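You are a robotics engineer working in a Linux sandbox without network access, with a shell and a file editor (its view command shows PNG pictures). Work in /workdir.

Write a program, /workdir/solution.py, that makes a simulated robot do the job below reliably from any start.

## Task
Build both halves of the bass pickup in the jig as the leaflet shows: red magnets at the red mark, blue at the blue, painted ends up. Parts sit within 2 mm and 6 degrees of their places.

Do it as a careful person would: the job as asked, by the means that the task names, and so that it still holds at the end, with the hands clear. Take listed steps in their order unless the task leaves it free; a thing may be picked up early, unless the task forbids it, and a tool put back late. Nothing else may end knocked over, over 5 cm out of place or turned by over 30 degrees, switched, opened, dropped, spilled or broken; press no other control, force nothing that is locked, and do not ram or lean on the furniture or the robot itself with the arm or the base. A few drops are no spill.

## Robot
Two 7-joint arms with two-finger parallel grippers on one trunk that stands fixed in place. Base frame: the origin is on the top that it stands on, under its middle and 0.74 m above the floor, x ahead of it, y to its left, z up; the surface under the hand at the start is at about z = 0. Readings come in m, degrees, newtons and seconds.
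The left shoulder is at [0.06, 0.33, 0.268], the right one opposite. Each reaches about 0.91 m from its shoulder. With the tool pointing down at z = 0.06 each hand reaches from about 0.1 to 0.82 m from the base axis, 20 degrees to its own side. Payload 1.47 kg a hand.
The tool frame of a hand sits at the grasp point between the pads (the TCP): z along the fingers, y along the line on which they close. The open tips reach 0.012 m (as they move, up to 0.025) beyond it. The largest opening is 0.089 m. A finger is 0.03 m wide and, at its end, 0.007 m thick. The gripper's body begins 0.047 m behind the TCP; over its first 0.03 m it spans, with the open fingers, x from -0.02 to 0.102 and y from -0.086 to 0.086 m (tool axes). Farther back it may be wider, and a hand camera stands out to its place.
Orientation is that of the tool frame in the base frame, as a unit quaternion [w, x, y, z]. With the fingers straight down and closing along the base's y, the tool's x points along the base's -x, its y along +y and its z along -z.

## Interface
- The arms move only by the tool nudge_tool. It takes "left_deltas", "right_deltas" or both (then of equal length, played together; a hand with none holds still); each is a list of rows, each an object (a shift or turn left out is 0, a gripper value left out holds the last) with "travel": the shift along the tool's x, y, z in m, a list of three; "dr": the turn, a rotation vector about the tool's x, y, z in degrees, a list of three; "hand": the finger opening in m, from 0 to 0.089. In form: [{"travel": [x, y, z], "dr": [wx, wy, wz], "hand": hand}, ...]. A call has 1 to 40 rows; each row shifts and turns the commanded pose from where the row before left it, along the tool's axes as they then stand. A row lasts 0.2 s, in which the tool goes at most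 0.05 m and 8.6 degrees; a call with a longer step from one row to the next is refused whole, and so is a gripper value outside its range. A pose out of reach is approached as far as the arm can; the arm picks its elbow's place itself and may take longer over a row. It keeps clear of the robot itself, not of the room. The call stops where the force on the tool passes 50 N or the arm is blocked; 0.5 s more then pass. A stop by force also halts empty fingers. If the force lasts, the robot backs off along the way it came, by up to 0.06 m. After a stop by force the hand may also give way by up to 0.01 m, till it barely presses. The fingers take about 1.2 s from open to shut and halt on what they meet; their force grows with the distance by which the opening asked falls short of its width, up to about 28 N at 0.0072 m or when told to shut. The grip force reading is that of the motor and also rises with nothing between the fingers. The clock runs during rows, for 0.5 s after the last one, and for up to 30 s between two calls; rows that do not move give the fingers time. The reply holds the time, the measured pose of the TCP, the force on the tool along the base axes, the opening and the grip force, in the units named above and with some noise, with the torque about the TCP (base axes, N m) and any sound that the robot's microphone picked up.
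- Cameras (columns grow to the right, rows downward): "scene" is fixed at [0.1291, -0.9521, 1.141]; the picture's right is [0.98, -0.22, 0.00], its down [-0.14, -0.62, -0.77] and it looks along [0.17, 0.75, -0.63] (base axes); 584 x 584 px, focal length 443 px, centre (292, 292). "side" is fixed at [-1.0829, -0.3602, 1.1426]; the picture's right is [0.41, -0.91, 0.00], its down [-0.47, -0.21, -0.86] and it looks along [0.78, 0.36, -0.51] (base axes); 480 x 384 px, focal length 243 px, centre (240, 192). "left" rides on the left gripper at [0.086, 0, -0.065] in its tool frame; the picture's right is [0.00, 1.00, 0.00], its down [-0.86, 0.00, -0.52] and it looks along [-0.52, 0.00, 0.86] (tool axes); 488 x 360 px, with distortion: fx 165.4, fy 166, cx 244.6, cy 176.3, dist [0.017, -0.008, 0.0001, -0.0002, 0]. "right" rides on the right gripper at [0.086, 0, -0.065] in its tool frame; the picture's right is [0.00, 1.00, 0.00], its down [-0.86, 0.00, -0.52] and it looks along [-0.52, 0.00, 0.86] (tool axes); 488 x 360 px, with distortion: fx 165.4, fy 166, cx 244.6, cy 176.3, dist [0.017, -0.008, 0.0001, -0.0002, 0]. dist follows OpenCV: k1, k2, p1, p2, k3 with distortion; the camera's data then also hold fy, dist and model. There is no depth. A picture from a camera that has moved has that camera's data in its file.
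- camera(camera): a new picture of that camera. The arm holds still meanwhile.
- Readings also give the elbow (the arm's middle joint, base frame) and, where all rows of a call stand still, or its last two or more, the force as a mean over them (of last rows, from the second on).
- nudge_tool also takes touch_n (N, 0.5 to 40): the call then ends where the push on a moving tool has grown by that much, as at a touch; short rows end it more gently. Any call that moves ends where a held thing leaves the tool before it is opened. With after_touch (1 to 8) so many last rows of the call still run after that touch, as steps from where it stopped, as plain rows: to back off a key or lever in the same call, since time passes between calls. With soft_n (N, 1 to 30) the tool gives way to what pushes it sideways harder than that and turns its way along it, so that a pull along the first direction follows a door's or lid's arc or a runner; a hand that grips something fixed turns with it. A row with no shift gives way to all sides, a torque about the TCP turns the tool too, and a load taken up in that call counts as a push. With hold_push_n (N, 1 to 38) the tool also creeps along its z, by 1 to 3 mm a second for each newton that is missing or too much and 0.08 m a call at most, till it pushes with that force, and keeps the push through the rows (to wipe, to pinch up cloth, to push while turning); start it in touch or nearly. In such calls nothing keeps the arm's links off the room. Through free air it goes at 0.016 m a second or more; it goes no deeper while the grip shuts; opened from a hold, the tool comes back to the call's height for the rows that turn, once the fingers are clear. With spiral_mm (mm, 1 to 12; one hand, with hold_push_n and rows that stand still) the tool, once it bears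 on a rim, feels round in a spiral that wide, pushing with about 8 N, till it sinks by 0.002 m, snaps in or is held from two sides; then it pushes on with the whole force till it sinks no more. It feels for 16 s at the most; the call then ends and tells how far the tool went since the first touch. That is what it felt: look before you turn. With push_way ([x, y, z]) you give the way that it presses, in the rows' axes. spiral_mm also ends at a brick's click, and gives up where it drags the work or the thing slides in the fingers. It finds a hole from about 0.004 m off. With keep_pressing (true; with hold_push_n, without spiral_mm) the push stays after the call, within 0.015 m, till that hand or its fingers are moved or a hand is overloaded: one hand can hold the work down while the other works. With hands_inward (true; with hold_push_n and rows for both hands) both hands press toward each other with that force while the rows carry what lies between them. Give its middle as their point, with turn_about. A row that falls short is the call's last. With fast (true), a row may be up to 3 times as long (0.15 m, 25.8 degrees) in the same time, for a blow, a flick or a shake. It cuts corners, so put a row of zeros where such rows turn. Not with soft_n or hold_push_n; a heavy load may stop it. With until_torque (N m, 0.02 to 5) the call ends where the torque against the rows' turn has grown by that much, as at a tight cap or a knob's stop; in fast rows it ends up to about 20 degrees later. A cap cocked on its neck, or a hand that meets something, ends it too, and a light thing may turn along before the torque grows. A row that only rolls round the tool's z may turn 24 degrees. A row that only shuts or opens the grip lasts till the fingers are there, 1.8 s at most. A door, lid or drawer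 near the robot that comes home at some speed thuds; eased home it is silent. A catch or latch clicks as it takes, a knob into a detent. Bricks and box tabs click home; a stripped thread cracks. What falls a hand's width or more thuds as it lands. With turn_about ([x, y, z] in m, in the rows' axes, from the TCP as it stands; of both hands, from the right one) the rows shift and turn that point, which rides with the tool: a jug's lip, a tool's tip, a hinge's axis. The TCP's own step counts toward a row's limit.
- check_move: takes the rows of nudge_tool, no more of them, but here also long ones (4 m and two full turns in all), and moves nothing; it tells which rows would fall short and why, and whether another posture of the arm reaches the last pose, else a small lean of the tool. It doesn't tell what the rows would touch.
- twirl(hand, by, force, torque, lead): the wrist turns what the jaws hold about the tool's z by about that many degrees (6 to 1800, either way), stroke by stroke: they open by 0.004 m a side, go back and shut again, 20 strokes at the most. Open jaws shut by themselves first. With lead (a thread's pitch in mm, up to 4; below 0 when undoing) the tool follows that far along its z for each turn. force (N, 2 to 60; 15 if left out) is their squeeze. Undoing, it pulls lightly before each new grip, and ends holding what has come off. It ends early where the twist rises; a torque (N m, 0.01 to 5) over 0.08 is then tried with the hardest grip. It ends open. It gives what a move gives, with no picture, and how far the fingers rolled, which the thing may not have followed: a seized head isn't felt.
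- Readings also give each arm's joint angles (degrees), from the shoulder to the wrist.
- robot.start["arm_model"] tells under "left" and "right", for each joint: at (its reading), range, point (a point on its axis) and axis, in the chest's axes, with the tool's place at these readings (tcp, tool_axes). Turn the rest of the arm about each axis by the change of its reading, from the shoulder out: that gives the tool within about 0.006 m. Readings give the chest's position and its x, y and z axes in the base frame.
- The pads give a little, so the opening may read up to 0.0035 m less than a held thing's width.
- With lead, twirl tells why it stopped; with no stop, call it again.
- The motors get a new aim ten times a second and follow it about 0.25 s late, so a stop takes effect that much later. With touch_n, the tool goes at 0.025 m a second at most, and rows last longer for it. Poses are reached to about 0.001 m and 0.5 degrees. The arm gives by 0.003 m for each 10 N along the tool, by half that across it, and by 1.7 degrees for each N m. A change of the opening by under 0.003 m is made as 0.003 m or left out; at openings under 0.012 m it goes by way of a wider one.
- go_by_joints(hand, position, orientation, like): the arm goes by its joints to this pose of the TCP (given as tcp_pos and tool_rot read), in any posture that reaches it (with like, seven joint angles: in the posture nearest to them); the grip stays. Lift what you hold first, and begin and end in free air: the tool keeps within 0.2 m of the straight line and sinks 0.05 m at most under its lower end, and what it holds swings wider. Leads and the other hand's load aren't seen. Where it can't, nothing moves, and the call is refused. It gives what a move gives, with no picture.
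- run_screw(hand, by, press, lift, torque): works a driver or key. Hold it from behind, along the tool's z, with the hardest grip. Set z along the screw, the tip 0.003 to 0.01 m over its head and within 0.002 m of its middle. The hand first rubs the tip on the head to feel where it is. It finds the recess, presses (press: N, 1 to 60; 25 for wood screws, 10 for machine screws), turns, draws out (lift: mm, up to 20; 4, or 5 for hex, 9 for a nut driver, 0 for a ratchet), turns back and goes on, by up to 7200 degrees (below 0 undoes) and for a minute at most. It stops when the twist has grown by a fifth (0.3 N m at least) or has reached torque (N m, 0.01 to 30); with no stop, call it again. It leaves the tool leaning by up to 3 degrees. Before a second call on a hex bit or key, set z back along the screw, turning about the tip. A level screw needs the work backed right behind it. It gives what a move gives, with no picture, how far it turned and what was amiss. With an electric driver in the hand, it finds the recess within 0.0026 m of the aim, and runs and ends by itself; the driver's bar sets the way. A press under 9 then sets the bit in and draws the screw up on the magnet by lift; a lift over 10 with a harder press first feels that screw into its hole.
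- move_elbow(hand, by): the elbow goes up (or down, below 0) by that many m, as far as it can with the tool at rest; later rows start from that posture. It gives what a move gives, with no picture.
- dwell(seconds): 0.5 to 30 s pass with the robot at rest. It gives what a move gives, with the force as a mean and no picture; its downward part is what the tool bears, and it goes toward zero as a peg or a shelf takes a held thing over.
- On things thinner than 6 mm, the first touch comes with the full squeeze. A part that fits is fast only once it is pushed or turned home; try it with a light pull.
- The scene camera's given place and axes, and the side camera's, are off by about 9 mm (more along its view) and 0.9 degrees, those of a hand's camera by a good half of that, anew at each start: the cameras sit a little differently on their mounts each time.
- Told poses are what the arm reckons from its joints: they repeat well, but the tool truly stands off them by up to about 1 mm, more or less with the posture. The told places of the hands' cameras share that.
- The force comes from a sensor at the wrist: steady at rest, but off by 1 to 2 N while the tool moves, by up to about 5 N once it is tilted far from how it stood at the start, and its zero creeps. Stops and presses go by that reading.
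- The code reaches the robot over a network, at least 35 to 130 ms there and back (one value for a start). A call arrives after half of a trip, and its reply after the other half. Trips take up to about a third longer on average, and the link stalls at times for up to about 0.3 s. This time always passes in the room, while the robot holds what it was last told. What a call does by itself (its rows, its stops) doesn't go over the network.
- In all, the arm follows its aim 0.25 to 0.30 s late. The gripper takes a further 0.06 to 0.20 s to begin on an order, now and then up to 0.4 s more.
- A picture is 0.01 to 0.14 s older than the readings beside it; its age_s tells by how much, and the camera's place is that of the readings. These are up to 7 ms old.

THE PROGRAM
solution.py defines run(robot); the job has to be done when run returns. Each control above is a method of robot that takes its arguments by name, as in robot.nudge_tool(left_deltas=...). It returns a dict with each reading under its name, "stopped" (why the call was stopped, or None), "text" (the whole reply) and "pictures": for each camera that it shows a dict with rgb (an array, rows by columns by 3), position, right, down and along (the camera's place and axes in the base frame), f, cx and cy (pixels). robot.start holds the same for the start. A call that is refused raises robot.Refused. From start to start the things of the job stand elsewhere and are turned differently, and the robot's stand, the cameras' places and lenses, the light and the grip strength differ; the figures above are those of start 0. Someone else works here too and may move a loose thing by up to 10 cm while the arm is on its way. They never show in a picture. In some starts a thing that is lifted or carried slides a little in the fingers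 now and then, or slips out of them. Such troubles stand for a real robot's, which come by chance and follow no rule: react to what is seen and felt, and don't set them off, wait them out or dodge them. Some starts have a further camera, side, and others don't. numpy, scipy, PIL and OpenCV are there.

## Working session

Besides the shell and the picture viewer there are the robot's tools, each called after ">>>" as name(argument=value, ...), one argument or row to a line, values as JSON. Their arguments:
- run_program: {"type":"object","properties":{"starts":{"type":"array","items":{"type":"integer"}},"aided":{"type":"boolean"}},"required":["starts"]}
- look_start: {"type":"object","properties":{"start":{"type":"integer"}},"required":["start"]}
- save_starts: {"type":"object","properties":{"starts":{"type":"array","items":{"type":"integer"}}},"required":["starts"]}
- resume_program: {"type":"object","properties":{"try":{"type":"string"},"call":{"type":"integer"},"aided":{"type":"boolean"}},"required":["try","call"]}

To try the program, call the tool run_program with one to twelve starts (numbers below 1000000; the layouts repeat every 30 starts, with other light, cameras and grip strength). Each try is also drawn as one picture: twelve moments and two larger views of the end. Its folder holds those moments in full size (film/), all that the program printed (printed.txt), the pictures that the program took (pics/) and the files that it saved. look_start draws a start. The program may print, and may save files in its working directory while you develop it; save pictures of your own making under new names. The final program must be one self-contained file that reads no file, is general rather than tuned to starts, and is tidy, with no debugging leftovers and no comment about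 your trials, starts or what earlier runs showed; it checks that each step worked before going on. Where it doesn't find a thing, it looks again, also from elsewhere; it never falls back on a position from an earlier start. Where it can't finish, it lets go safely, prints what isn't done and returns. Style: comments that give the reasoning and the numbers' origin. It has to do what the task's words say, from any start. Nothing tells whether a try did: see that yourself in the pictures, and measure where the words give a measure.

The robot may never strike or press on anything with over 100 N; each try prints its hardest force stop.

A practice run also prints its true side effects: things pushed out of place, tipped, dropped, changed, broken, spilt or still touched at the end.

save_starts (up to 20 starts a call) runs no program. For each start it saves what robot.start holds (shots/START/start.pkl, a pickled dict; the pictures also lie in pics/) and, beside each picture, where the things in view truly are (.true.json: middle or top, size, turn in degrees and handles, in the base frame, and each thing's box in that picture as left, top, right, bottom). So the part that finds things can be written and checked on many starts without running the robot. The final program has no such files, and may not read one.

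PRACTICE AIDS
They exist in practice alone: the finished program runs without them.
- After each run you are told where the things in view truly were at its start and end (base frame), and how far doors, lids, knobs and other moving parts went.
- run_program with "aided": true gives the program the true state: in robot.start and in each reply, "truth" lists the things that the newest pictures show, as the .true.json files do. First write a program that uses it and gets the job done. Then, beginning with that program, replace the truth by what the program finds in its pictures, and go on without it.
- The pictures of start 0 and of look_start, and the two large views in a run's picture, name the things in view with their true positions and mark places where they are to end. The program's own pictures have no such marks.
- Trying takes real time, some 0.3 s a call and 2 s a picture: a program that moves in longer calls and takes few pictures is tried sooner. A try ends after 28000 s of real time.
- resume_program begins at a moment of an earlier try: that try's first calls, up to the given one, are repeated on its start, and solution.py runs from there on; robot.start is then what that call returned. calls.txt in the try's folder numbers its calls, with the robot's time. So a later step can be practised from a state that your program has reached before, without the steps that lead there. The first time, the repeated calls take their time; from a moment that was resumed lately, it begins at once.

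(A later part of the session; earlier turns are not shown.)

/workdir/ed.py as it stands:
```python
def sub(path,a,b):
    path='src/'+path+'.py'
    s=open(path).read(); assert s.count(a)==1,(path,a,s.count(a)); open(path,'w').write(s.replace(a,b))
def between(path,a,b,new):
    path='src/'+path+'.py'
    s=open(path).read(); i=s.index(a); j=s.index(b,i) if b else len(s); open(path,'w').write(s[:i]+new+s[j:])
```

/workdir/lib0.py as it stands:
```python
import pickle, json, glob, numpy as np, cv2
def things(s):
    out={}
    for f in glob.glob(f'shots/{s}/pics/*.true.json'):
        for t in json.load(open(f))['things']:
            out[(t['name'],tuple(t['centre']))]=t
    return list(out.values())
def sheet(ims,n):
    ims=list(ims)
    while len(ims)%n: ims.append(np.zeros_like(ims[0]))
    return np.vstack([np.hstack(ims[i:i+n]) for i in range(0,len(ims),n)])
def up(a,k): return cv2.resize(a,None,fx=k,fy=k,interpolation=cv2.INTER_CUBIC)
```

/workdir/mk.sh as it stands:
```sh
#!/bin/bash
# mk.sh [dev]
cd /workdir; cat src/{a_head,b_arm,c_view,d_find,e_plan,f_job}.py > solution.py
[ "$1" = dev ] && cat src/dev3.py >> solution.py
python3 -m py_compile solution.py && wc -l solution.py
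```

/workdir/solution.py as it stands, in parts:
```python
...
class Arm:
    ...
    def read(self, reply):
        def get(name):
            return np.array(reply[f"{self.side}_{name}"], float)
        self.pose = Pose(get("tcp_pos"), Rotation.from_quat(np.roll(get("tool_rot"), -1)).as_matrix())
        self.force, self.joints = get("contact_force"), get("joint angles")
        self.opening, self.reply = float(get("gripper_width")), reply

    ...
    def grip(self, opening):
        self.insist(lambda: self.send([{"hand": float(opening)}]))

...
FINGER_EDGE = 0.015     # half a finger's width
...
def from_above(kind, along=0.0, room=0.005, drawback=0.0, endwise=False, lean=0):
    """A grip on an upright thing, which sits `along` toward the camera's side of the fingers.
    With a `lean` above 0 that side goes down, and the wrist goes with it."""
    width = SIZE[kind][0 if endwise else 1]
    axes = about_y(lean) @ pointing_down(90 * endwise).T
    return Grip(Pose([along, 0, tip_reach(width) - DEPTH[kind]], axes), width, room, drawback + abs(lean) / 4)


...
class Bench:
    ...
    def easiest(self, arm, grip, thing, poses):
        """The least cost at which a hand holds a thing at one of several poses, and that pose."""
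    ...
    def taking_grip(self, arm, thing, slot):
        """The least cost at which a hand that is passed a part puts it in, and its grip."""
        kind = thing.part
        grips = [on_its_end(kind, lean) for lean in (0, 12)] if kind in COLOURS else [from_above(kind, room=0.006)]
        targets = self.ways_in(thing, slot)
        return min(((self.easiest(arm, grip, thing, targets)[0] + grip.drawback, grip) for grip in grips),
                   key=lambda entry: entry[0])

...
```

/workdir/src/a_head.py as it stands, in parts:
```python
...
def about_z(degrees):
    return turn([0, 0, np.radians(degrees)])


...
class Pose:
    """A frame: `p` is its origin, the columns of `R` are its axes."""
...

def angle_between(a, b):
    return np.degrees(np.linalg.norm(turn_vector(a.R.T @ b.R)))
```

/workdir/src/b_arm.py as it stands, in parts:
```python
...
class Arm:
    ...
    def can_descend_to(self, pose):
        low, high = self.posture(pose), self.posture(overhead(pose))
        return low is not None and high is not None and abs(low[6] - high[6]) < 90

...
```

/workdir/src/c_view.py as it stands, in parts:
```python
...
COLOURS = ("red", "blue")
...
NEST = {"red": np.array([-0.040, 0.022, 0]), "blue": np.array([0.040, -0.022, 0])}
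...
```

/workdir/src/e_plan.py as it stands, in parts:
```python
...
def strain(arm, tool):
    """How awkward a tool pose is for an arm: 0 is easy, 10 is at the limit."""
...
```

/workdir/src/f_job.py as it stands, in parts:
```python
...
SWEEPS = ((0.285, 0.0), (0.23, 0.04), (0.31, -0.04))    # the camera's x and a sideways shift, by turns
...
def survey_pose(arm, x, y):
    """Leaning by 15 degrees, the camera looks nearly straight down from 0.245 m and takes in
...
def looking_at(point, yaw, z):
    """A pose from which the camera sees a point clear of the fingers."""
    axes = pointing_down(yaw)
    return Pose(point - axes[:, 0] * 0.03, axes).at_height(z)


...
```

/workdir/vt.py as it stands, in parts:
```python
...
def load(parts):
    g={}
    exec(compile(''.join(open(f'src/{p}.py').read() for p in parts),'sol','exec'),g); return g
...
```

```bash
cd /workdir && sed -n 1480,1776p solution.py
```

```text
            poses = [looking_at(self.bench.jig(NEST[half]), self.bench.jig.yaw + yaw, 0.085) for yaw in (50, 130, 230, 310)]
            choices = sorted(itertools.product(self.arms, poses), key=lambda choice: (
                strain(*choice) + 3 * (choice[0] is not self.busy) + angle_between(choice[0].aim, choice[1]) / 100))
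            choices = [(arm, pose) for arm, pose in choices if arm.can_descend_to(pose)]
            for arm, pose in choices[:2]:       # a doubt has to stand from a second side
                if doubtful:
                    self.use(arm)
                    arm.go(pose, hand=OPEN)
                    views = arm.look_twice()
                    jig = self.sight_jig(views)
                    doubtful = [slot for slot in doubtful if not self.is_seated(views, jig, slot)]
            for slot in slots:
                slot.filled = False
                if slot not in doubtful:
                    self.bench.fill(slot)

    # ---- taking

    def sight_part(self, view, thing):
        """A loose part from close by, just before it is taken."""
        shape = loose_shape(thing.kind, thing.lies)
        if thing.lies:
            pose = best_fit([view], shape, around(thing.pose), leeway(0, 3, 3, 8, swell=BLEED))
            turned = fit_lying([view], thing.kind, pose(CAP))
            pose = turned if turned.match > pose.match + 0.05 else pose
        elif thing.kind in COLOURS:
            pose = best_fit([view], shape, around(thing.pose), leeway(3, 3, swell=BLEED))
        else:
            pose = fit_flat([view], thing.kind, thing.pose)
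        # A coil is as long and as wide as a plate.
        if not convinces(thing.kind, pose) or (thing.kind == "plate" and kind_by_colour(view, pose) != "plate"):
            self.bench.ghosts.append(thing.pose.p)
            raise Setback(f"a {thing} is not where it was")
        thing.pose = pose

    def close_on(self, arm, thing, grip):
        """Slide the open fingers along the thing and shut them. Returns the grip as it came out."""
        hold = thing.pose @ grip.held.inv()
        arm.move(hold.backed((hold.inv() @ arm.aim).p[2] * -1))
        arm.feel(hold, 4, slow=0.010)
        if (hold.inv() @ arm.pose).p[2] < -3.5 * MM:
            raise Setback(f"the fingers met something on their way to a {thing}")
        held = arm.pose.inv() @ thing.pose
        arm.grip(0)
        if not -4 * MM < arm.opening - grip.width < 2 * MM:     # the pads give by up to 3.5 mm
            arm.grip(max(grip.opening, arm.opening + 6 * MM))
            raise Setback(f"the fingers did not get hold of a {thing}")
        grip = copy.copy(grip)      # shutting has centred and squared the thing between the pads
        grip.held = Pose([held.p[0], grip.held.p[1], held.p[2]], grip.held.R)
        return grip

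    def take(self, plan):
        """Pick a thing up, unless it turns out to need another plan."""
        arm, thing, grip = plan.arm, plan.thing, plan.grip
        self.use(arm)
        thing.pose.R = plan.pose.R
        hold = thing.pose @ grip.held.inv()
        height = max(HOVER - hold(grip.fingers)[:, 2].min(), 0.022)
        with contextlib.suppress(OutOfReach), self.trying(arm, hold):
            arm.go(hold.backed(height / -hold.R[2, 2]), then=[hold], hand=grip.opening)
            self.sight_part(arm.look(), thing)
            seen = thing.pose @ grip.held.inv()
            if np.linalg.norm(seen.p - hold.p) < 0.012 and angle_between(seen, hold) < 25:
                self.grip, self.load = self.close_on(arm, thing, grip), thing
        if self.load:
            self.fumbles = 0
            self.bench.loose.remove(thing)
            arm.lift(arm.aim.p[2] + 0.02)       # a magnet has to come straight out of its hole

    def offer(self):
        """Hold the load out so that the side that is to be its top faces the other arm: aslant
        for a quarter turn, level for half a turn. Returns it as that arm is to take it."""
        arm, load = self.busy, self.load
        if load.lies:
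            arm.go(Pose([0.28, 0, 0.10], pointing_down(90 * arm.outward) @ about_y(50)))
            return Thing(load.kind, arm.pose @ self.grip.held)
        # The other hand spreads wider round these, so the camera has to hang away from it.
        upturned = load.kind == "upturned cover"
        arm.go(Pose([0.30, 0, 0.18], pointing_down(-90 * arm.outward) @ about_y(-90 if upturned else -50)))
        middle = arm.pose(self.grip.held(-UP * SIZE[load.kind][2] / 2))
        along, up = -arm.outward * arm.pose.R[:, 1], arm.pose.R[:, 2] if upturned else -arm.pose.R[:, 0]
        return Thing(load.part, Pose(middle + up * SIZE[load.part][2] / 2, np.c_[along, np.cross(up, along), up]))

    def sight_offer(self, views, thing):
        """The part in the other hand. A cover that lay on its edge may show its open side."""
        kinds = (thing.part, "upturned cover") if thing.part == "cover" else (thing.kind,)
        loose = leeway(2, 2, 2, swell=BLEED) if thing.kind in COLOURS else leeway(2, 3, 3, 3)
        thing = max((Thing(kind, best_fit(views, loose_shape(kind), around(thing.pose), loose)) for kind in kinds),
                    key=lambda thing: thing.pose.match)
        if thing.pose.match < 0.5:
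            raise Setback(f"the {thing} is not where the other hand should hold it")
        return thing

    def hand_over(self, slot):
        """No single hand can stand a part up that lies on its side or upside down. So one
        hand holds it out, and the other takes it as if it stood."""
        giver, taker, given = self.busy, self.other(self.busy), self.grip
        thing = self.offer()
        _, grip = self.bench.taking_grip(taker, thing, slot)
        hold = thing.pose @ grip.held.inv()
        taker.go(hold.backed(0.10), then=[hold], hand=grip.opening)
        try:
            views = []
            for aside, back in ((0.04, 0.04), (-0.04, 0.04), (0, 0.014)):       # from either side, for the depth
                taker.move(thing.pose @ grip.held.inv() @ Pose([0, aside, -back]), step=0.02)
                views.append(taker.look())
                if len(views) > 1:
                    thing = self.sight_offer(views, thing)
            grip = self.close_on(taker, thing, grip)
        except Setback:
            taker.move(taker.aim.backed(0.10), step=0.02)
            raise
        self.busy, self.grip, self.load = taker, grip, Thing(thing.kind, thing.pose.levelled())
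        giver.grip(given.opening)
        giver.move(giver.aim.backed(0.08), step=0.02)
        self.park(giver)

    # ---- placing

    def sight_load(self, view, doubt):
        """Where the load sits in the hand. Mostly as it was taken, but it may have slid."""
        kind, held = self.load.kind, self.grip.held
        if view.arm.opening < self.grip.width - 4 * MM:
            raise Slip(f"a {self.load} has slipped out of the hand")
        shape = loose_shape(kind, body=True)
        if kind in COLOURS:
            # One view can't tell a magnet's depth, and a shadow on it looks like a shift. So
            # the grip's own figures stand until a miss gives reason to doubt them.
            pose = fit([view], shape, view.tool @ held, leeway(0.2, 0.2), (1.5, 1.5))
            slides = [held.varied([x * MM, 0, 0, 0, np.radians(pitch), 0])
                      for x in (0, 3, -3) for pitch in (0, 12, -12) if doubt and pose.match < 0.45]
            loose = leeway(1.5, 0.4, 0, 0, 5)
        else:
            pose = fit([view], shape, view.tool @ held, leeway(1, 1, 1, 0.3, 0.3, 1))
            slides = [held.shifted([x * MM, 0, z * MM]) for x in (0, 4, -4) for z in (0, 3, -3)]
            loose = leeway(3, 3, 3, 3, 8, 2)
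        if pose.match < 0.8 and slides:
            slid = best_fit([view], shape, [view.tool @ slide for slide in slides], loose)
            pose = slid if slid.match > pose.match + 0.15 else pose
        if pose.match < 0.4 and kind not in COLOURS:
            raise Setback(f"a {self.load} does not sit in the hand as it should")
        return view.tool.inv() @ pose

    def let_go(self, opening):
        arm = self.busy
        if arm.aim.p[2] < arm.pose.p[2] + 0.5 * MM:     # tips that bear on something jam as they open
            arm.lift(arm.pose.p[2] + MM)
        arm.grip(opening)
        self.load = None
        arm.lift(arm.aim.p[2] + 0.012)

    def try_in(self, slot, spin, attempt):
        """Line the load up by sight and lower it by touch. Returns whether it went in."""
        arm, kind = self.busy, slot.kind
        view = arm.look()
        held = self.sight_load(view, attempt > 0)
        view = view.past([Thing(kind, view.tool @ held)], MM)
        jig = self.sight_jig([view])
        if kind in COLOURS:
            self.sight_coil([view], jig, slot.half)
        goal = (jig @ self.bench.place_of(slot).spun(spin)).raised(LET_GO[kind]) @ held.inv()
        goal = goal.shifted(about_z(goal.yaw)[:, :2] @ SEARCH[attempt] * MM)
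        drop = RIM[kind] - LET_GO[kind]
        arm.settle(goal.raised(drop + 2 * MM))
        # A magnet is let go on its way down; the rest is set down, and the arm gives 2 mm at 7 N.
        beyond = 0 if kind in COLOURS else 2.5 * MM
        arm.feel(arm.aim.at_height(goal.p[2] - beyond), 7, step=MM)
        short = arm.pose.p[2] - goal.p[2]
        if short < 1.8 * MM:
            return True
        arm.lift(goal.p[2] + max(drop, short) + 0.007)
        if kind in COLOURS and short > drop + 1.5 * MM and not attempt:      # it has slid down
            self.grip.held = self.grip.held.shifted([0, 0, min(short - drop, 6 * MM)])
        return False

    def seat(self, slot):
        """Carry the load to its slot, put it in and check it."""
        arm, bench, kind = self.busy, self.bench, slot.kind
        _, target = bench.easiest(arm, self.grip, self.load, bench.ways_in(self.load, slot))
        if target is None:
            raise Setback(f"the way is not free for {slot}")
        spin = round(((bench.jig @ bench.place_of(slot)).inv() @ target).yaw)
        goal = target @ self.grip.held.inv()
        with self.trying(arm, goal):
            above = goal.raised(RIM[kind] - LET_GO[kind] + 0.008)
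            arm.go(above.raised(0.016), then=[goal])        # high enough for a load that has slid down
            arm.move(above, step=4 * MM, touch_n=10)
            slot.tried = True
            if not any(self.try_in(slot, spin, attempt) for attempt in range(len(SEARCH))):
                self.put_aside()        # it may sit askew in the fingers, so it is taken anew
                raise Setback(f"{slot} would not go in")
        self.let_go(self.grip.width + 0.007)
        bench.fill(slot)        # if in doubt, until the audit says otherwise from two sides
        backs = [arm.aim.shifted(-arm.aim.R[:, 0] * by).at_height(0.09) for by in (0.02, 0)]
        arm.move(arm.first_in_reach(backs), hand=0.05)
        views = arm.look_twice()
        jig = self.sight_jig(views)
        if kind in COLOURS:
            self.sight_coil(views, jig, slot.half)
        if not self.is_seated(views, jig, slot):
            raise Setback(f"{slot} does not seem to sit right")

    def put_aside(self):
        arm, bench, thing = self.busy, self.bench, self.load
        _, target = bench.easiest(arm, self.grip, thing, bench.spare_places(thing))
        if target is None:
            raise Setback("there is no spare place")
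        goal = target @ self.grip.held.inv()
        with self.trying(arm, goal):
            arm.go(goal.raised(0.025), then=[goal])
            self.sight_jig([arm.look().past([Thing(thing.kind, arm.pose @ self.grip.held)], 2 * MM)])
        arm.feel(goal.raised(-0.004), 3, slow=0.012)
        self.let_go(self.grip.width + 0.007)
        thing.pose, target.match = target, 1.0
        bench.loose.append(thing)

    # ---- the whole

    def advance(self, slot):
        """One move toward filling a slot."""
        if not self.load:
            plan, slot = self.bench.best_plan(slot, self.busy)
            self.take(plan)
        if not self.load:
            return
        wanted = slot is not None and self.load.part == slot.kind and self.fumbles < 3
        if wanted and self.grip.to_pass:
            self.hand_over(slot)
        if wanted and self.load.upright:
            self.seat(slot)
        else:
            self.put_aside()

    def recover(self):
        """After a setback: get clear, and look again at whatever may have changed."""
        for arm in self.arms:
            arm.rise()
        arm = self.busy
        if self.load:
            arm.grip(0)     # a stop by force halts the fingers; empty ones now shut
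            if arm.opening < self.grip.width - 4 * MM:
                self.load = None
        if not self.load:
            self.take_stock()
            return
        self.fumbles += 1
        self.use(arm)
        # The jig may have been moved. It is looked at from two places that this arm can reach.
        x = SWEEPS[self.fumbles % len(SWEEPS)][0]
        poses = [survey_pose(arm, x, self.bench.jig.p[1] + arm.outward * by) for by in (0, 0.08, 0.16, 0.24)]
        views = []
        for pose in poses:
            if len(views) < 2:
                with contextlib.suppress(OutOfReach):
                    arm.go(pose)
                    views.append(arm.look())
        if views:
            self.find_jig(views)

    def build(self):
        for _ in range(PATIENCE):
            try:
                self.recover()
                for _ in range(3 * len(self.bench.slots)):      # a part may need a second plan and a move aside
                    if self.bench.missing():
                        self.advance(self.bench.missing()[0])
                self.audit()
                if not self.bench.missing():
                    return
            except Setback as setback:
                print(f"{setback}; looking again")

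    def set_down(self):
        """The last resort: lower the load where the hand is."""
        self.busy.feel(self.busy.aim.at_height(tip_reach(0)), 3)
        self.let_go(self.grip.width + 0.007)

    def finish(self):
        """Leave nothing in the hands, and the hands clear of the work."""
        for step in (self.put_aside, self.set_down):
            try:
                if self.load:
                    step()
            except Setback as setback:
                print(setback)
        try:
            self.park(self.busy)
        except Setback as setback:
            print(setback)


def run(robot):
    job = Job(robot)
    job.build()
    job.finish()
    missing = [str(slot) for slot in job.bench.missing()]
    print("Not done: " + "; ".join(missing) if missing else "Both halves are built.")
```

```bash
cd /workdir && python3 - <<'E'
p='src/a_head.py'; s=open(p).read()
if not s.startswith('"""'):
    s='''"""Builds both halves of the bass pickup in the jig.

The leaflet's order is: a brass plate into each nest, a coil on each plate, four red magnets
into the coil at the red mark and four blue ones into the other, painted ends up, and a cover
over each coil.

Everything is found with the hands' cameras, since the fixed ones are too far away for holes
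with under a millimetre of play. A sweep along the bench finds the jig and the loose parts;
a look from close by precedes each grip. Over the jig, the held part and its place are measured
in the same picture, the part is lowered by touch, and two more pictures check that it sits.
A part that lies on its side is passed from hand to hand to stand it up. After any setback
(a slip, a thing that was moved, a part that will not go in) the bench is surveyed anew.
"""
'''+s
s=s.replace("1)))\n\n\n\ndef angle_between","1)))\n\n\ndef angle_between")
open(p,'w').write(s)
E
tail -c 200 src/a_head.py | cat -A | tail -5; for f in b_arm c_view d_find e_plan f_job; do echo "== $f"; head -3 src/$f.py; tail -2 src/$f.py; done
./mk.sh
python3 - <<'E'
import ast,collections,re
src=open('/workdir/solution.py').read(); t=ast.parse(src)
names=collections.Counter(re.findall(r'[A-Za-z_]\w*',src))
for n in ast.walk(t):
    if isinstance(n,(ast.FunctionDef,ast.ClassDef)) and names[n.name]<2 and not n.name.startswith('__'): print('unused def',n.name)
for n in t.body:
    if isinstance(n,ast.Assign):
        for x in ast.walk(n.targets[0]):
            if isinstance(x,ast.Name) and names[x.id]<2: print('unused const',x.id)
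for f in ast.walk(t):
    if isinstance(f,ast.FunctionDef):
        st={x.id for x in ast.walk(f) if isinstance(x,ast.Name) and isinstance(x.ctx,ast.Store)}|{a.arg for a in f.args.args}
        ld={x.id for x in ast.walk(f) if isinstance(x,ast.Name) and isinstance(x.ctx,ast.Load)}
        u=st-ld-{'_','self'}
        if u: print(f.name,u)
print(max(map(len,src.splitlines())), sum(len(l)>120 for l in src.splitlines()))
E
```

```text
        return np.degrees(np.arccos(np.clip(abs(self.R[2, 2]), 0, 1)))$
$
$
def angle_between(a, b):$
    return np.degrees(np.linalg.norm(turn_vector(a.R.T @ b.R)))$
== b_arm

# --------------------------------------------------------------------------- the arms

            raise OutOfReach(f"the {self.side} arm cannot reach {goal.p.round(3)}")
        self.move(goal, hand=hand)
== c_view

# --------------------------------------------------------------------------- pictures

        x, y = (np.linspace(a, b, int((b - a) / 0.004) + 2) for a, b in zip(self.low[:2], self.high[:2]))
        return np.array(list(itertools.product(x, y, [self.bottom]))) @ self.axes.T
== d_find


# --------------------------------------------------------------------------- finding things
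    return distinct(things, 0.005, 0.35)

== e_plan

# --------------------------------------------------------------------------- ways to hold things

        return best, slot

== f_job

# --------------------------------------------------------------------------- the job

    missing = [str(slot) for slot in job.bench.missing()]
    print("Not done: " + "; ".join(missing) if missing else "Both halves are built.")
1788 solution.py
unused def run
124 4
```

```bash
cd /workdir && cat > t27.py <<'E'
from vt import *
G=load(['a_head','b_arm','c_view','d_find','e_plan','f_job']); globals().update(G)
st=pickle.load(open('shots/0/start.pkl','rb'))
class RR: start=st
arms=[Arm(RR,'left'),Arm(RR,'right')]
for s in range(30):
    j=[t for t in things(s) if 'jig' in t['name']][0]; jig=Pose([*j['centre'][:2],.018],about_z(j['yaw']))
    out=[]
    for half in COLOURS:
        poses = [looking_at(jig(NEST[half]), jig.yaw + yaw, 0.085) for yaw in (50, 130, 230, 310)]
        out.append(sum(a.can_descend_to(p) and strain(a,p)<10 for a in arms for p in poses))
    cal=[]
    for arm in arms:
        for yaw, z in ((0, 0.08), (90 * arm.outward, 0.07), (180, 0.10)):
            poses = [looking_at(jig.p, yaw + swing, z) for swing in (0, 30, -30)]
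            p=min(poses, key=lambda pose: (not arm.can_descend_to(pose), max(strain(arm, pose), 3)))
            cal.append('%.0f'%strain(arm,p) if arm.can_descend_to(p) else 'X')
    rec=[]
    for arm in arms:
        for x,_ in SWEEPS:
            rec.append(''.join('o' if arm.can_descend_to(survey_pose(arm,x,jig.p[1]+arm.outward*by)) else '.' for by in (0,.08,.16,.24)))
    print(s,jig.p.round(3),out,cal,rec)
E
python3 t27.py
```

```text
0 [ 0.261 -0.251  0.018] [np.int64(3), 8] ['0', '0', '0', '0', '2', '4'] ['oooo', 'oooo', 'oooo', 'oooo', 'oooo', 'oooo']
1 [ 0.221 -0.093  0.018] [np.int64(8), np.int64(8)] ['0', '0', '0', '0', '0', '0'] ['oooo', 'oooo', 'oooo', 'oooo', 'oooo', 'oooo']
2 [ 0.26  -0.208  0.018] [np.int64(7), 8] ['0', '0', '0', '0', '0', '2'] ['oooo', 'oooo', 'oooo', 'oooo', 'oooo', 'oooo']
3 [ 0.31  -0.19   0.018] [np.int64(7), np.int64(8)] ['0', '0', '0', '0', '0', '0'] ['oooo', 'oooo', 'oooo', 'oooo', 'oooo', 'oooo']
4 [ 0.255 -0.036  0.018] [np.int64(8), np.int64(8)] ['0', '0', '0', '0', '0', '0'] ['oooo', 'oooo', 'oooo', 'oooo', 'oooo', 'oooo']
5 [ 0.245 -0.23   0.018] [np.int64(8), np.int64(4)] ['0', '0', '0', '0', '1', '5'] ['oooo', 'oooo', 'oooo', 'oooo', 'oooo', 'oooo']
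6 [ 0.241 -0.106  0.018] [7, np.int64(8)] ['0', '0', '0', '0', '0', '0'] ['oooo', 'oooo', 'oooo', 'oooo', 'oooo', 'oooo']
7 [ 0.244 -0.047  0.018] [np.int64(8), 7] ['0', '0', '0', '0', '0', '0'] ['oooo', 'oooo', 'oooo', 'oooo', 'oooo', 'oooo']
8 [ 0.257 -0.1    0.018] [7, np.int64(8)] ['0', '0', '0', '0', '0', '0'] ['oooo', 'oooo', 'oooo', 'oooo', 'oooo', 'oooo']
9 [ 0.288 -0.26   0.018] [np.int64(8), np.int64(7)] ['0', '0', '0', '0', '0', '2'] ['oooo', 'oooo', 'oooo', 'oooo', 'oooo', 'oooo']
10 [ 0.316 -0.032  0.018] [8, np.int64(8)] ['0', '0', '0', '0', '0', '0'] ['oooo', 'oooo', 'oooo', 'oooo', 'oooo', 'oooo']
11 [ 0.239 -0.091  0.018] [np.int64(8), 7] ['0', '0', '0', '0', '0', '0'] ['oooo', 'oooo', 'oooo', 'oooo', 'oooo', 'oooo']
12 [ 0.205 -0.088  0.018] [np.int64(8), np.int64(8)] ['0', '0', '0', '0', '0', '0'] ['oooo', 'oooo', 'oooo', 'oooo', 'oooo', 'oooo']
13 [ 0.315 -0.064  0.018] [np.int64(7), np.int64(7)] ['0', '0', '0', '0', '0', '0'] ['oooo', 'oooo', 'oooo', 'oooo', 'oooo', 'oooo']
14 [ 0.31  -0.04   0.018] [np.int64(8), np.int64(7)] ['0', '0', '0', '0', '0', '0'] ['oooo', 'oooo', 'oooo', 'oooo', 'oooo', 'oooo']
15 [ 0.31  -0.04   0.018] [np.int64(8), np.int64(7)] ['0', '0', '0', '0', '0', '0'] ['oooo', 'oooo', 'oooo', 'oooo', 'oooo', 'oooo']
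16 [0.26  0.01  0.018] [np.int64(8), np.int64(8)] ['0', '0', '0', '0', '0', '0'] ['oooo', 'oooo', 'oooo', 'oooo', 'oooo', 'oooo']
17 [ 0.215 -0.084  0.018] [np.int64(8), np.int64(8)] ['0', '0', '0', '0', '0', '0'] ['oooo', 'oooo', 'oooo', 'oooo', 'oooo', 'oooo']
18 [ 0.272 -0.05   0.018] [6, np.int64(8)] ['0', '0', '0', '0', '0', '0'] ['oooo', 'oooo', 'oooo', 'oooo', 'oooo', 'oooo']
19 [ 0.274 -0.042  0.018] [7, np.int64(8)] ['0', '0', '0', '0', '0', '0'] ['oooo', 'oooo', 'oooo', 'oooo', 'oooo', 'oooo']
20 [ 0.26  -0.19   0.018] [7, np.int64(7)] ['0', '0', '0', '0', '0', '0'] ['oooo', 'oooo', 'oooo', 'oooo', 'oooo', 'oooo']
21 [ 0.262 -0.194  0.018] [np.int64(7), np.int64(8)] ['0', '0', '0', '0', '0', '1'] ['oooo', 'oooo', 'oooo', 'oooo', 'oooo', 'oooo']
22 [ 0.308 -0.191  0.018] [np.int64(8), np.int64(8)] ['0', '0', '0', '0', '0', '0'] ['oooo', 'oooo', 'oooo', 'oooo', 'oooo', 'oooo']
23 [ 0.215 -0.183  0.018] [np.int64(7), np.int64(5)] ['0', '0', '0', '0', '2', '2'] ['oooo', 'oooo', 'oooo', 'oooo', 'oooo', 'oooo']
24 [ 0.337 -0.055  0.018] [7, np.int64(7)] ['0', '0', '0', '0', '0', '0'] ['oooo', 'oooo', 'oooo', 'oooo', 'oooo', 'oooo']
25 [ 0.26  -0.09   0.018] [np.int64(8), 7] ['0', '0', '0', '0', '0', '0'] ['oooo', 'oooo', 'oooo', 'oooo', 'oooo', 'oooo']
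26 [ 0.31  -0.04   0.018] [np.int64(8), np.int64(7)] ['0', '0', '0', '0', '0', '0'] ['oooo', 'oooo', 'oooo', 'oooo', 'oooo', 'oooo']
27 [ 0.302 -0.047  0.018] [8, 8] ['0', '0', '0', '0', '0', '0'] ['oooo', 'oooo', 'oooo', 'oooo', 'oooo', 'oooo']
28 [ 0.279 -0.057  0.018] [8, 8] ['0', '0', '0', '0', '0', '0'] ['oooo', 'oooo', 'oooo', 'oooo', 'oooo', 'oooo']
29 [ 0.31  -0.19   0.018] [np.int64(7), np.int64(8)] ['0', '0', '0', '0', '0', '0'] ['oooo', 'oooo', 'oooo', 'oooo', 'oooo', 'oooo']
```

```bash
cd /workdir && python3 - <<'E'
for f in 'a_head b_arm c_view d_find e_plan f_job'.split():
    p=f'src/{f}.py'; s=open(p).read().strip('\n')+'\n'
    if f!='a_head': s='\n\n'+s
    open(p,'w').write(s)
E
./mk.sh; awk 'length>120{print FILENAME":"FNR": "$0}' src/{a_head,b_arm,c_view,d_find,e_plan,f_job}.py
```

```text
1790 solution.py
src/e_plan.py:70:             grips += [from_above(kind, np.sign(lean) * FINGER_EDGE, room, tight, lean=lean) for lean in leans or (15, -15)]
src/e_plan.py:87: HAND = np.array([[0.102, 0, -0.047], [0.102, 0, -0.09], *([x, y, -0.047] for x in (-0.02, 0.02) for y in (-0.07, 0.07))])
src/e_plan.py:256:                 placing = self.taking_grip(other, thing, slot) if grip.to_pass else self.easiest(arm, grip, thing, targets)
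src/f_job.py:171:             poses = [looking_at(self.bench.jig(NEST[half]), self.bench.jig.yaw + yaw, 0.085) for yaw in (50, 130, 230, 310)]
```

```bash
cd /workdir && python3 - <<'E'
from ed import *
sub('e_plan','''            grips += [from_above(kind, np.sign(lean) * FINGER_EDGE, room, tight, lean=lean) for lean in leans or (15, -15)]''',
'''            grips += [from_above(kind, np.sign(lean) * FINGER_EDGE, room, tight, lean=lean)
                      for lean in leans or (15, -15)]''')
sub('e_plan','''HAND = np.array([[0.102, 0, -0.047], [0.102, 0, -0.09], *([x, y, -0.047] for x in (-0.02, 0.02) for y in (-0.07, 0.07))])''',
'''HAND = np.array([[0.102, 0, -0.047], [0.102, 0, -0.09],
                 *([x, y, -0.047] for x in (-0.02, 0.02) for y in (-0.07, 0.07))])''')
sub('e_plan','''                placing = self.taking_grip(other, thing, slot) if grip.to_pass else self.easiest(arm, grip, thing, targets)''',
'''                placing = (self.taking_grip(other, thing, slot) if grip.to_pass
                           else self.easiest(arm, grip, thing, targets))''')
sub('f_job','''            poses = [looking_at(self.bench.jig(NEST[half]), self.bench.jig.yaw + yaw, 0.085) for yaw in (50, 130, 230, 310)]''',
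'''            poses = [looking_at(self.bench.jig(NEST[half]), self.bench.jig.yaw + yaw, 0.085)
                     for yaw in (50, 130, 230, 310)]''')
E
./mk.sh; cp solution.py v/final_v1.py.txt
```

```text
1794 solution.py
```

>>> run_program(
  starts=[99,70,71,72,73,74],
)

```text
start 99: the program ran to its end; ended at 584 s after 578 calls; force stops 1, the hardest at 50 N; side effects: none; picture: runs/038_start99/film.png
truly, at the start (base frame, m): pickup jig middle [0.288, -0.26, 0.012], turned -172.0 degrees; brass base plate middle [0.259, 0.03, 0.017], turned -87.0 degrees; wound coil middle [0.337, 0.068, 0.016], turned -89.0 degrees; pickup cover middle [0.25, 0.135, 0.007], turned 148.0 degrees; north pole magnet middle [0.284, -0.402, 0.022], turned -90.0 degrees; north pole magnet middle [0.284, -0.434, 0.022], turned -90.0 degrees; brass base plate middle [0.259, -0.06, 0.017], turned -92.0 degrees; wound coil middle [0.323, -0.06, 0.016], turned -85.0 degrees; pickup cover middle [0.387, -0.06, 0.015], turned -96.0 degrees; south pole magnet middle [0.363, -0.428, 0.01], turned 140.0 degrees; south pole magnet middle [0.336, -0.434, 0.022], turned -90.0 degrees; south pole magnet middle [0.278, -0.529, 0.01], turned -27.0 degrees; south pole magnet middle [0.257, -0.46, 0.01], turned 79.0 degrees; pickup leaflet middle [0.556, -0.172, 0.133], turned -89.0 degrees; coil board middle [0.325, -0.015, 0.008], turned -90.0 degrees; blue tour t-shirt middle [0.341, -0.787, 0.046], its own corners (two of the hem, then the upper outer ends) [[0.384, -0.688, 0.002], [0.365, -0.72, 0.002], [0.302, -0.69, 0.031], [0.315, -0.691, 0.004]], the middle of its top edge [0.32, -0.845, 0.079], 12% lying open
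truly, at the end (base frame, m): pickup jig middle [0.288, -0.26, 0.012], turned -172.0 degrees; wound coil middle [0.246, -0.244, 0.028], turned -171.0 degrees; pickup cover middle [0.33, -0.276, 0.031], turned -172.0 degrees; north pole magnet middle [0.337, -0.275, 0.03], turned -97.0 degrees; north pole magnet middle [0.325, -0.276, 0.03], turned -97.0 degrees; north pole magnet middle [0.313, -0.278, 0.03], turned -97.0 degrees; wound coil middle [0.33, -0.276, 0.028], turned -172.0 degrees; pickup cover middle [0.245, -0.244, 0.031], turned -172.0 degrees; south pole magnet middle [0.24, -0.245, 0.03], turned 134.0 degrees; south pole magnet middle [0.263, -0.241, 0.03], turned 83.0 degrees; south pole magnet middle [0.251, -0.243, 0.03], turned 83.0 degrees; south pole magnet middle [0.228, -0.246, 0.03], turned 78.0 degrees
Both halves are built.

start 70: the program ran to its end; ended at 573 s after 546 calls; force stops 0; side effects: none; picture: runs/038_start70/film.png
truly, at the start (base frame, m): pickup jig middle [0.316, -0.032, 0.012], turned 118.0 degrees; brass base plate middle [0.259, 0.23, 0.017], turned -87.0 degrees; wound coil middle [0.256, 0.325, 0.008], turned -16.0 degrees; pickup cover middle [0.334, 0.298, 0.012], turned 129.0 degrees; north pole magnet middle [0.284, -0.202, 0.022], turned -90.0 degrees; north pole magnet middle [0.284, -0.234, 0.022], turned -90.0 degrees; north pole magnet middle [0.336, -0.266, 0.022], turned -90.0 degrees; north pole magnet middle [0.336, -0.298, 0.022], turned -90.0 degrees; brass base plate middle [0.259, 0.14, 0.017], turned -92.0 degrees; wound coil middle [0.323, 0.14, 0.016], turned -85.0 degrees; pickup cover middle [0.387, 0.14, 0.015], turned -96.0 degrees; south pole magnet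 middle [0.336, -0.202, 0.022], turned -90.0 degrees; south pole magnet middle [0.336, -0.234, 0.022], turned -90.0 degrees; south pole magnet middle [0.26, -0.327, 0.01], turned 17.0 degrees; pickup leaflet middle [0.545, -0.086, 0.133], turned -92.0 degrees; coil board middle [0.325, 0.185, 0.008], turned -90.0 degrees
truly, at the end (base frame, m): pickup jig middle [0.316, -0.032, 0.012], turned 118.0 degrees; brass base plate middle [0.316, 0.014, 0.019], turned -62.0 degrees; wound coil middle [0.317, 0.013, 0.028], turned -62.0 degrees; pickup cover middle [0.315, -0.077, 0.031], turned 118.0 degrees; north pole magnet middle [0.318, -0.083, 0.03], turned -94.0 degrees; north pole magnet middle [0.313, -0.072, 0.03], turned -119.0 degrees; north pole magnet middle [0.307, -0.062, 0.03], turned -92.0 degrees; brass base plate middle [0.315, -0.078, 0.019], turned 118.0 degrees; wound coil middle [0.315, -0.077, 0.028], turned -62.0 degrees; pickup cover middle [0.317, 0.013, 0.031], turned -62.0 degrees; south pole magnet middle [0.326, -0.003, 0.03], turned -92.0 degrees; south pole magnet middle [0.32, 0.008, 0.03], turned -92.0 degrees; south pole magnet middle [0.314, 0.019, 0.03], turned -93.0 degrees; south pole magnet middle [0.309, 0.029, 0.03], turned -113.0 degrees
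Both halves are built.

start 71: the program ran to its end; ended at 949 s after 915 calls; force stops 0; side effects: none; picture: runs/038_start71/film.png
truly, at the start (base frame, m): pickup jig middle [0.239, -0.091, 0.012], turned 73.0 degrees; brass base plate middle [0.209, 0.18, 0.017], turned -87.0 degrees; wound coil middle [0.274, 0.167, 0.016], turned 94.0 degrees; pickup cover middle [0.287, 0.284, 0.007], turned -119.0 degrees; north pole magnet middle [0.191, -0.297, 0.004], turned -61.0 degrees; north pole magnet middle [0.234, -0.284, 0.022], turned -90.0 degrees; north pole magnet middle [0.286, -0.316, 0.022], turned -90.0 degrees; north pole magnet middle [0.263, -0.376, 0.01], turned 99.0 degrees; brass base plate middle [0.209, 0.09, 0.017], turned -92.0 degrees; wound coil middle [0.273, 0.09, 0.016], turned -85.0 degrees; pickup cover middle [0.376, 0.165, 0.014], turned 24.0 degrees; south pole magnet middle [0.308, -0.222, 0.01], turned 178.0 degrees; south pole magnet middle [0.316, -0.284, 0.01], turned -14.0 degrees; south pole magnet middle [0.234, -0.316, 0.022], turned -90.0 degrees; south pole magnet middle [0.234, -0.348, 0.022], turned -90.0 degrees; pickup leaflet middle [0.498, -0.091, 0.133], turned -91.0 degrees
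truly, at the end (base frame, m): pickup jig middle [0.239, -0.091, 0.012], turned 73.0 degrees; wound coil middle [0.207, -0.123, 0.028], turned 73.0 degrees; pickup cover middle [0.207, -0.124, 0.031], turned -107.0 degrees; north pole magnet middle [0.212, -0.106, 0.03], turned 31.0 degrees; north pole magnet middle [0.205, -0.129, 0.03], turned -106.0 degrees; north pole magnet middle [0.208, -0.117, 0.03], turned 96.0 degrees; brass base plate middle [0.206, -0.122, 0.019], turned -107.0 degrees; wound coil middle [0.272, -0.059, 0.028], turned -107.0 degrees; pickup cover middle [0.272, -0.058, 0.031], turned 73.0 degrees; south pole magnet middle [0.267, -0.076, 0.03], turned -177.0 degrees; south pole magnet middle [0.273, -0.053, 0.03], turned 64.0 degrees; south pole magnet middle [0.27, -0.065, 0.03], turned -61.0 degrees; south pole magnet middle [0.277, -0.042, 0.03], turned -62.0 degrees
a part has slipped out of the right hand; looking again
a part has slipped out of the left hand; looking again
the jig is not where it was; looking again
the fingers did not get hold of a plate; looking again
a part has slipped out of the right hand; looking again
Both halves are built.

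start 72: the program ran to its end; ended at 876 s after 772 calls; force stops 0; side effects: none; picture: runs/038_start72/film.png
truly, at the start (base frame, m): pickup jig middle [0.205, -0.088, 0.012], turned 145.0 degrees; brass base plate middle [0.209, 0.18, 0.017], turned -87.0 degrees; wound coil middle [0.241, 0.275, 0.008], turned -2.0 degrees; pickup cover middle [0.334, 0.272, 0.007], turned 141.0 degrees; north pole magnet middle [0.233, -0.255, 0.022], turned -85.0 degrees; north pole magnet middle [0.213, -0.23, 0.01], turned -55.0 degrees; north pole magnet middle [0.291, -0.314, 0.022], turned -85.0 degrees; north pole magnet middle [0.331, -0.305, 0.004], turned 134.0 degrees; brass base plate middle [0.209, 0.09, 0.017], turned -92.0 degrees; wound coil middle [0.273, 0.09, 0.016], turned -85.0 degrees; pickup cover middle [0.337, 0.09, 0.015], turned -96.0 degrees; south pole magnet middle [0.296, -0.207, 0.004], turned -156.0 degrees; south pole magnet middle [0.288, -0.282, 0.022], turned -85.0 degrees; south pole magnet middle [0.199, -0.357, 0.004], turned -84.0 degrees; south pole magnet middle [0.242, -0.351, 0.022], turned -85.0 degrees; pickup leaflet middle [0.498, -0.051, 0.133], turned -85.0 degrees
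truly, at the end (base frame, m): pickup jig middle [0.205, -0.088, 0.012], turned 145.0 degrees; brass base plate middle [0.185, -0.047, 0.019], turned -35.0 degrees; wound coil middle [0.226, -0.129, 0.028], turned -35.0 degrees; pickup cover middle [0.226, -0.129, 0.031], turned 145.0 degrees; north pole magnet middle [0.231, -0.132, 0.03], turned -4.0 degrees; north pole magnet middle [0.221, -0.126, 0.03], turned -5.0 degrees; north pole magnet middle [0.24, -0.139, 0.03], turned -94.0 degrees; north pole magnet middle [0.211, -0.119, 0.03], turned -50.0 degrees; brass base plate middle [0.225, -0.129, 0.019], turned -35.0 degrees; wound coil middle [0.185, -0.047, 0.028], turned -35.0 degrees; pickup cover middle [0.185, -0.047, 0.031], turned -35.0 degrees; south pole magnet middle [0.18, -0.043, 0.03], turned -50.0 degrees; south pole magnet middle [0.2, -0.058, 0.03], turned -80.0 degrees; south pole magnet middle [0.17, -0.037, 0.03], turned -168.0 degrees; south pole magnet middle [0.19, -0.05, 0.03], turned -123.0 degrees
a part has slipped out of the left hand; looking again
Both halves are built.

start 73: the program ran to its end; ended at 523 s after 532 calls; force stops 0; side effects: none; picture: runs/038_start73/film.png
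truly, at the start (base frame, m): pickup jig middle [0.315, -0.064, 0.012], turned -91.0 degrees; brass base plate middle [0.259, 0.23, 0.017], turned -87.0 degrees; wound coil middle [0.315, 0.261, 0.016], turned -101.0 degrees; pickup cover middle [0.369, 0.342, 0.007], turned -92.0 degrees; north pole magnet middle [0.284, -0.202, 0.022], turned -90.0 degrees; north pole magnet middle [0.284, -0.234, 0.022], turned -90.0 degrees; north pole magnet middle [0.366, -0.323, 0.01], turned -84.0 degrees; north pole magnet middle [0.366, -0.266, 0.01], turned -177.0 degrees; brass base plate middle [0.259, 0.14, 0.017], turned -92.0 degrees; wound coil middle [0.323, 0.14, 0.016], turned -85.0 degrees; pickup cover middle [0.387, 0.14, 0.015], turned -96.0 degrees; south pole magnet middle [0.336, -0.202, 0.022], turned -90.0 degrees; south pole magnet middle [0.336, -0.234, 0.022], turned -90.0 degrees; south pole magnet middle [0.284, -0.266, 0.022], turned -90.0 degrees; south pole magnet middle [0.284, -0.298, 0.022], turned -90.0 degrees; coil board middle [0.325, 0.185, 0.008], turned -90.0 degrees
truly, at the end (base frame, m): pickup jig middle [0.315, -0.064, 0.012], turned -91.0 degrees; brass base plate middle [0.292, -0.103, 0.019], turned -91.0 degrees; wound coil middle [0.338, -0.024, 0.028], turned -91.0 degrees; pickup cover middle [0.338, -0.024, 0.031], turned -91.0 degrees; north pole magnet middle [0.339, -0.018, 0.03], turned -32.0 degrees; north pole magnet middle [0.338, -0.031, 0.03], turned -135.0 degrees; north pole magnet middle [0.338, -0.043, 0.03], turned -81.0 degrees; wound coil middle [0.292, -0.103, 0.028], turned -91.0 degrees; pickup cover middle [0.292, -0.103, 0.031], turned -91.0 degrees; south pole magnet middle [0.293, -0.085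, 0.03], turned -92.0 degrees; south pole magnet middle [0.292, -0.097, 0.03], turned -124.0 degrees; south pole magnet middle [0.292, -0.109, 0.03], turned -93.0 degrees; south pole magnet middle [0.291, -0.121, 0.03], turned -88.0 degrees
Both halves are built.

start 74: the program ran to its end; ended at 834 s after 770 calls; force stops 0; side effects: none; picture: runs/038_start74/film.png
truly, at the start (base frame, m): pickup jig middle [0.31, -0.04, 0.012], turned -90.0 degrees; brass base plate middle [0.259, 0.23, 0.017], turned -87.0 degrees; wound coil middle [0.367, 0.322, 0.008], turned -152.0 degrees; pickup cover middle [0.387, 0.23, 0.015], turned -88.0 degrees; north pole magnet middle [0.317, -0.174, 0.01], turned -173.0 degrees; north pole magnet middle [0.253, -0.276, 0.01], turned 61.0 degrees; north pole magnet middle [0.336, -0.266, 0.022], turned -90.0 degrees; north pole magnet middle [0.336, -0.298, 0.022], turned -90.0 degrees; brass base plate middle [0.259, 0.14, 0.017], turned -92.0 degrees; wound coil middle [0.323, 0.14, 0.016], turned -85.0 degrees; pickup cover middle [0.387, 0.14, 0.015], turned -96.0 degrees; south pole magnet middle [0.384, -0.215, 0.004], turned 89.0 degrees; south pole magnet middle [0.362, -0.185, 0.01], turned -178.0 degrees; south pole magnet middle [0.284, -0.266, 0.022], turned -90.0 degrees; south pole magnet middle [0.284, -0.298, 0.022], turned -90.0 degrees; coil board middle [0.325, 0.185, 0.008], turned -90.0 degrees
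truly, at the end (base frame, m): pickup jig middle [0.31, -0.04, 0.012], turned -90.0 degrees; brass base plate middle [0.288, -0.08, 0.019], turned -90.0 degrees; wound coil middle [0.288, -0.08, 0.028], turned -89.0 degrees; pickup cover middle [0.288, -0.08, 0.031], turned -89.0 degrees; north pole magnet middle [0.332, -0.018, 0.03], turned -154.0 degrees; north pole magnet middle [0.332, -0.006, 0.03], turned -20.0 degrees; north pole magnet middle [0.332, 0.018, 0.03], turned -91.0 degrees; north pole magnet middle [0.332, 0.006, 0.03], turned -105.0 degrees; brass base plate middle [0.332, 0.0, 0.019], turned -90.0 degrees; wound coil middle [0.332, 0.0, 0.028], turned -90.0 degrees; pickup cover middle [0.332, 0.0, 0.031], turned -90.0 degrees; south pole magnet middle [0.288, -0.099, 0.03], turned 74.0 degrees; south pole magnet middle [0.288, -0.086, 0.03], turned 97.0 degrees; south pole magnet middle [0.288, -0.062, 0.03], turned -90.0 degrees; south pole magnet middle [0.288, -0.074, 0.03], turned -90.0 degrees
a coil is not where it was; looking again
the left arm finds no way to [0.28 0.   0.11]; looking again
nothing was found for a cover at the blue mark; looking again
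Both halves are built.
```

```bash
cd /workdir && cmp solution.py v/final_v1.py.txt && ls runs/038_start99 runs/038_start99/film | head -40; ls runs/038_start99/pics | tail -5
```

```text
runs/038_start99:
calls.txt
film
film.png
pics
printed.txt
solution.py

runs/038_start99/film:
00_0s.png
01_26s.png
02_50s.png
03_94s.png
04_118s.png
05_147s.png
06_185s.png
07_231s.png
08_289s.png
09_400s.png
10_495s.png
11_584s.png
604_left.png
610_left.json
610_left.png
613_left.json
613_left.png
```

View /workdir/runs/038_start99/film.png

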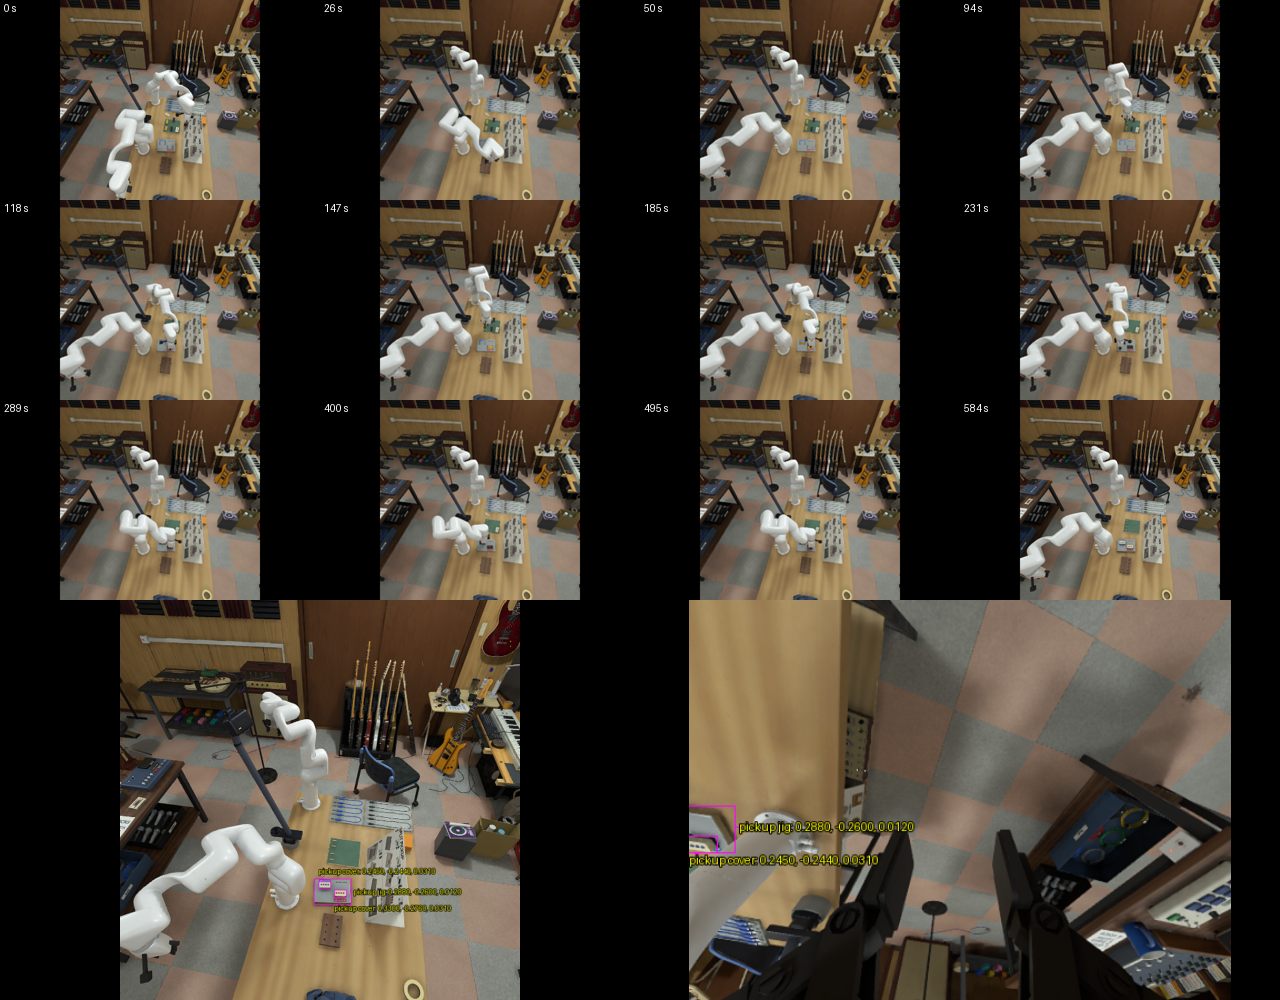

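```bash
cd /workdir && cat > endpics.py <<'E'
import sys,glob,os,cv2,numpy as np
tiles=[]
for r in sys.argv[2:]:
    ps=sorted(glob.glob(f'runs/{r}/pics/*.png'),key=lambda p:int(os.path.basename(p).split('_')[0]))
    row=[]
    for p in (ps[-4],ps[-2]):
        im=cv2.imread(p)[40:290,90:400]; im=cv2.resize(im,None,fx=1.6,fy=1.6,interpolation=cv2.INTER_CUBIC)
        cv2.putText(im,r[4:],(5,22),0,.7,(0,255,255),2); row.append(im)
    tiles.append(np.vstack(row))
rows=[np.hstack(tiles[i:i+3]+[tiles[0]*0]*(3-len(tiles[i:i+3]))) for i in range(0,len(tiles),3)]
cv2.imwrite(sys.argv[1],np.vstack(rows))
E
python3 endpics.py v/end38a.png 038_start99 038_start70 038_start71; python3 endpics.py v/end38b.png 038_start72 038_start73 038_start74
```

```text
(no output)
```

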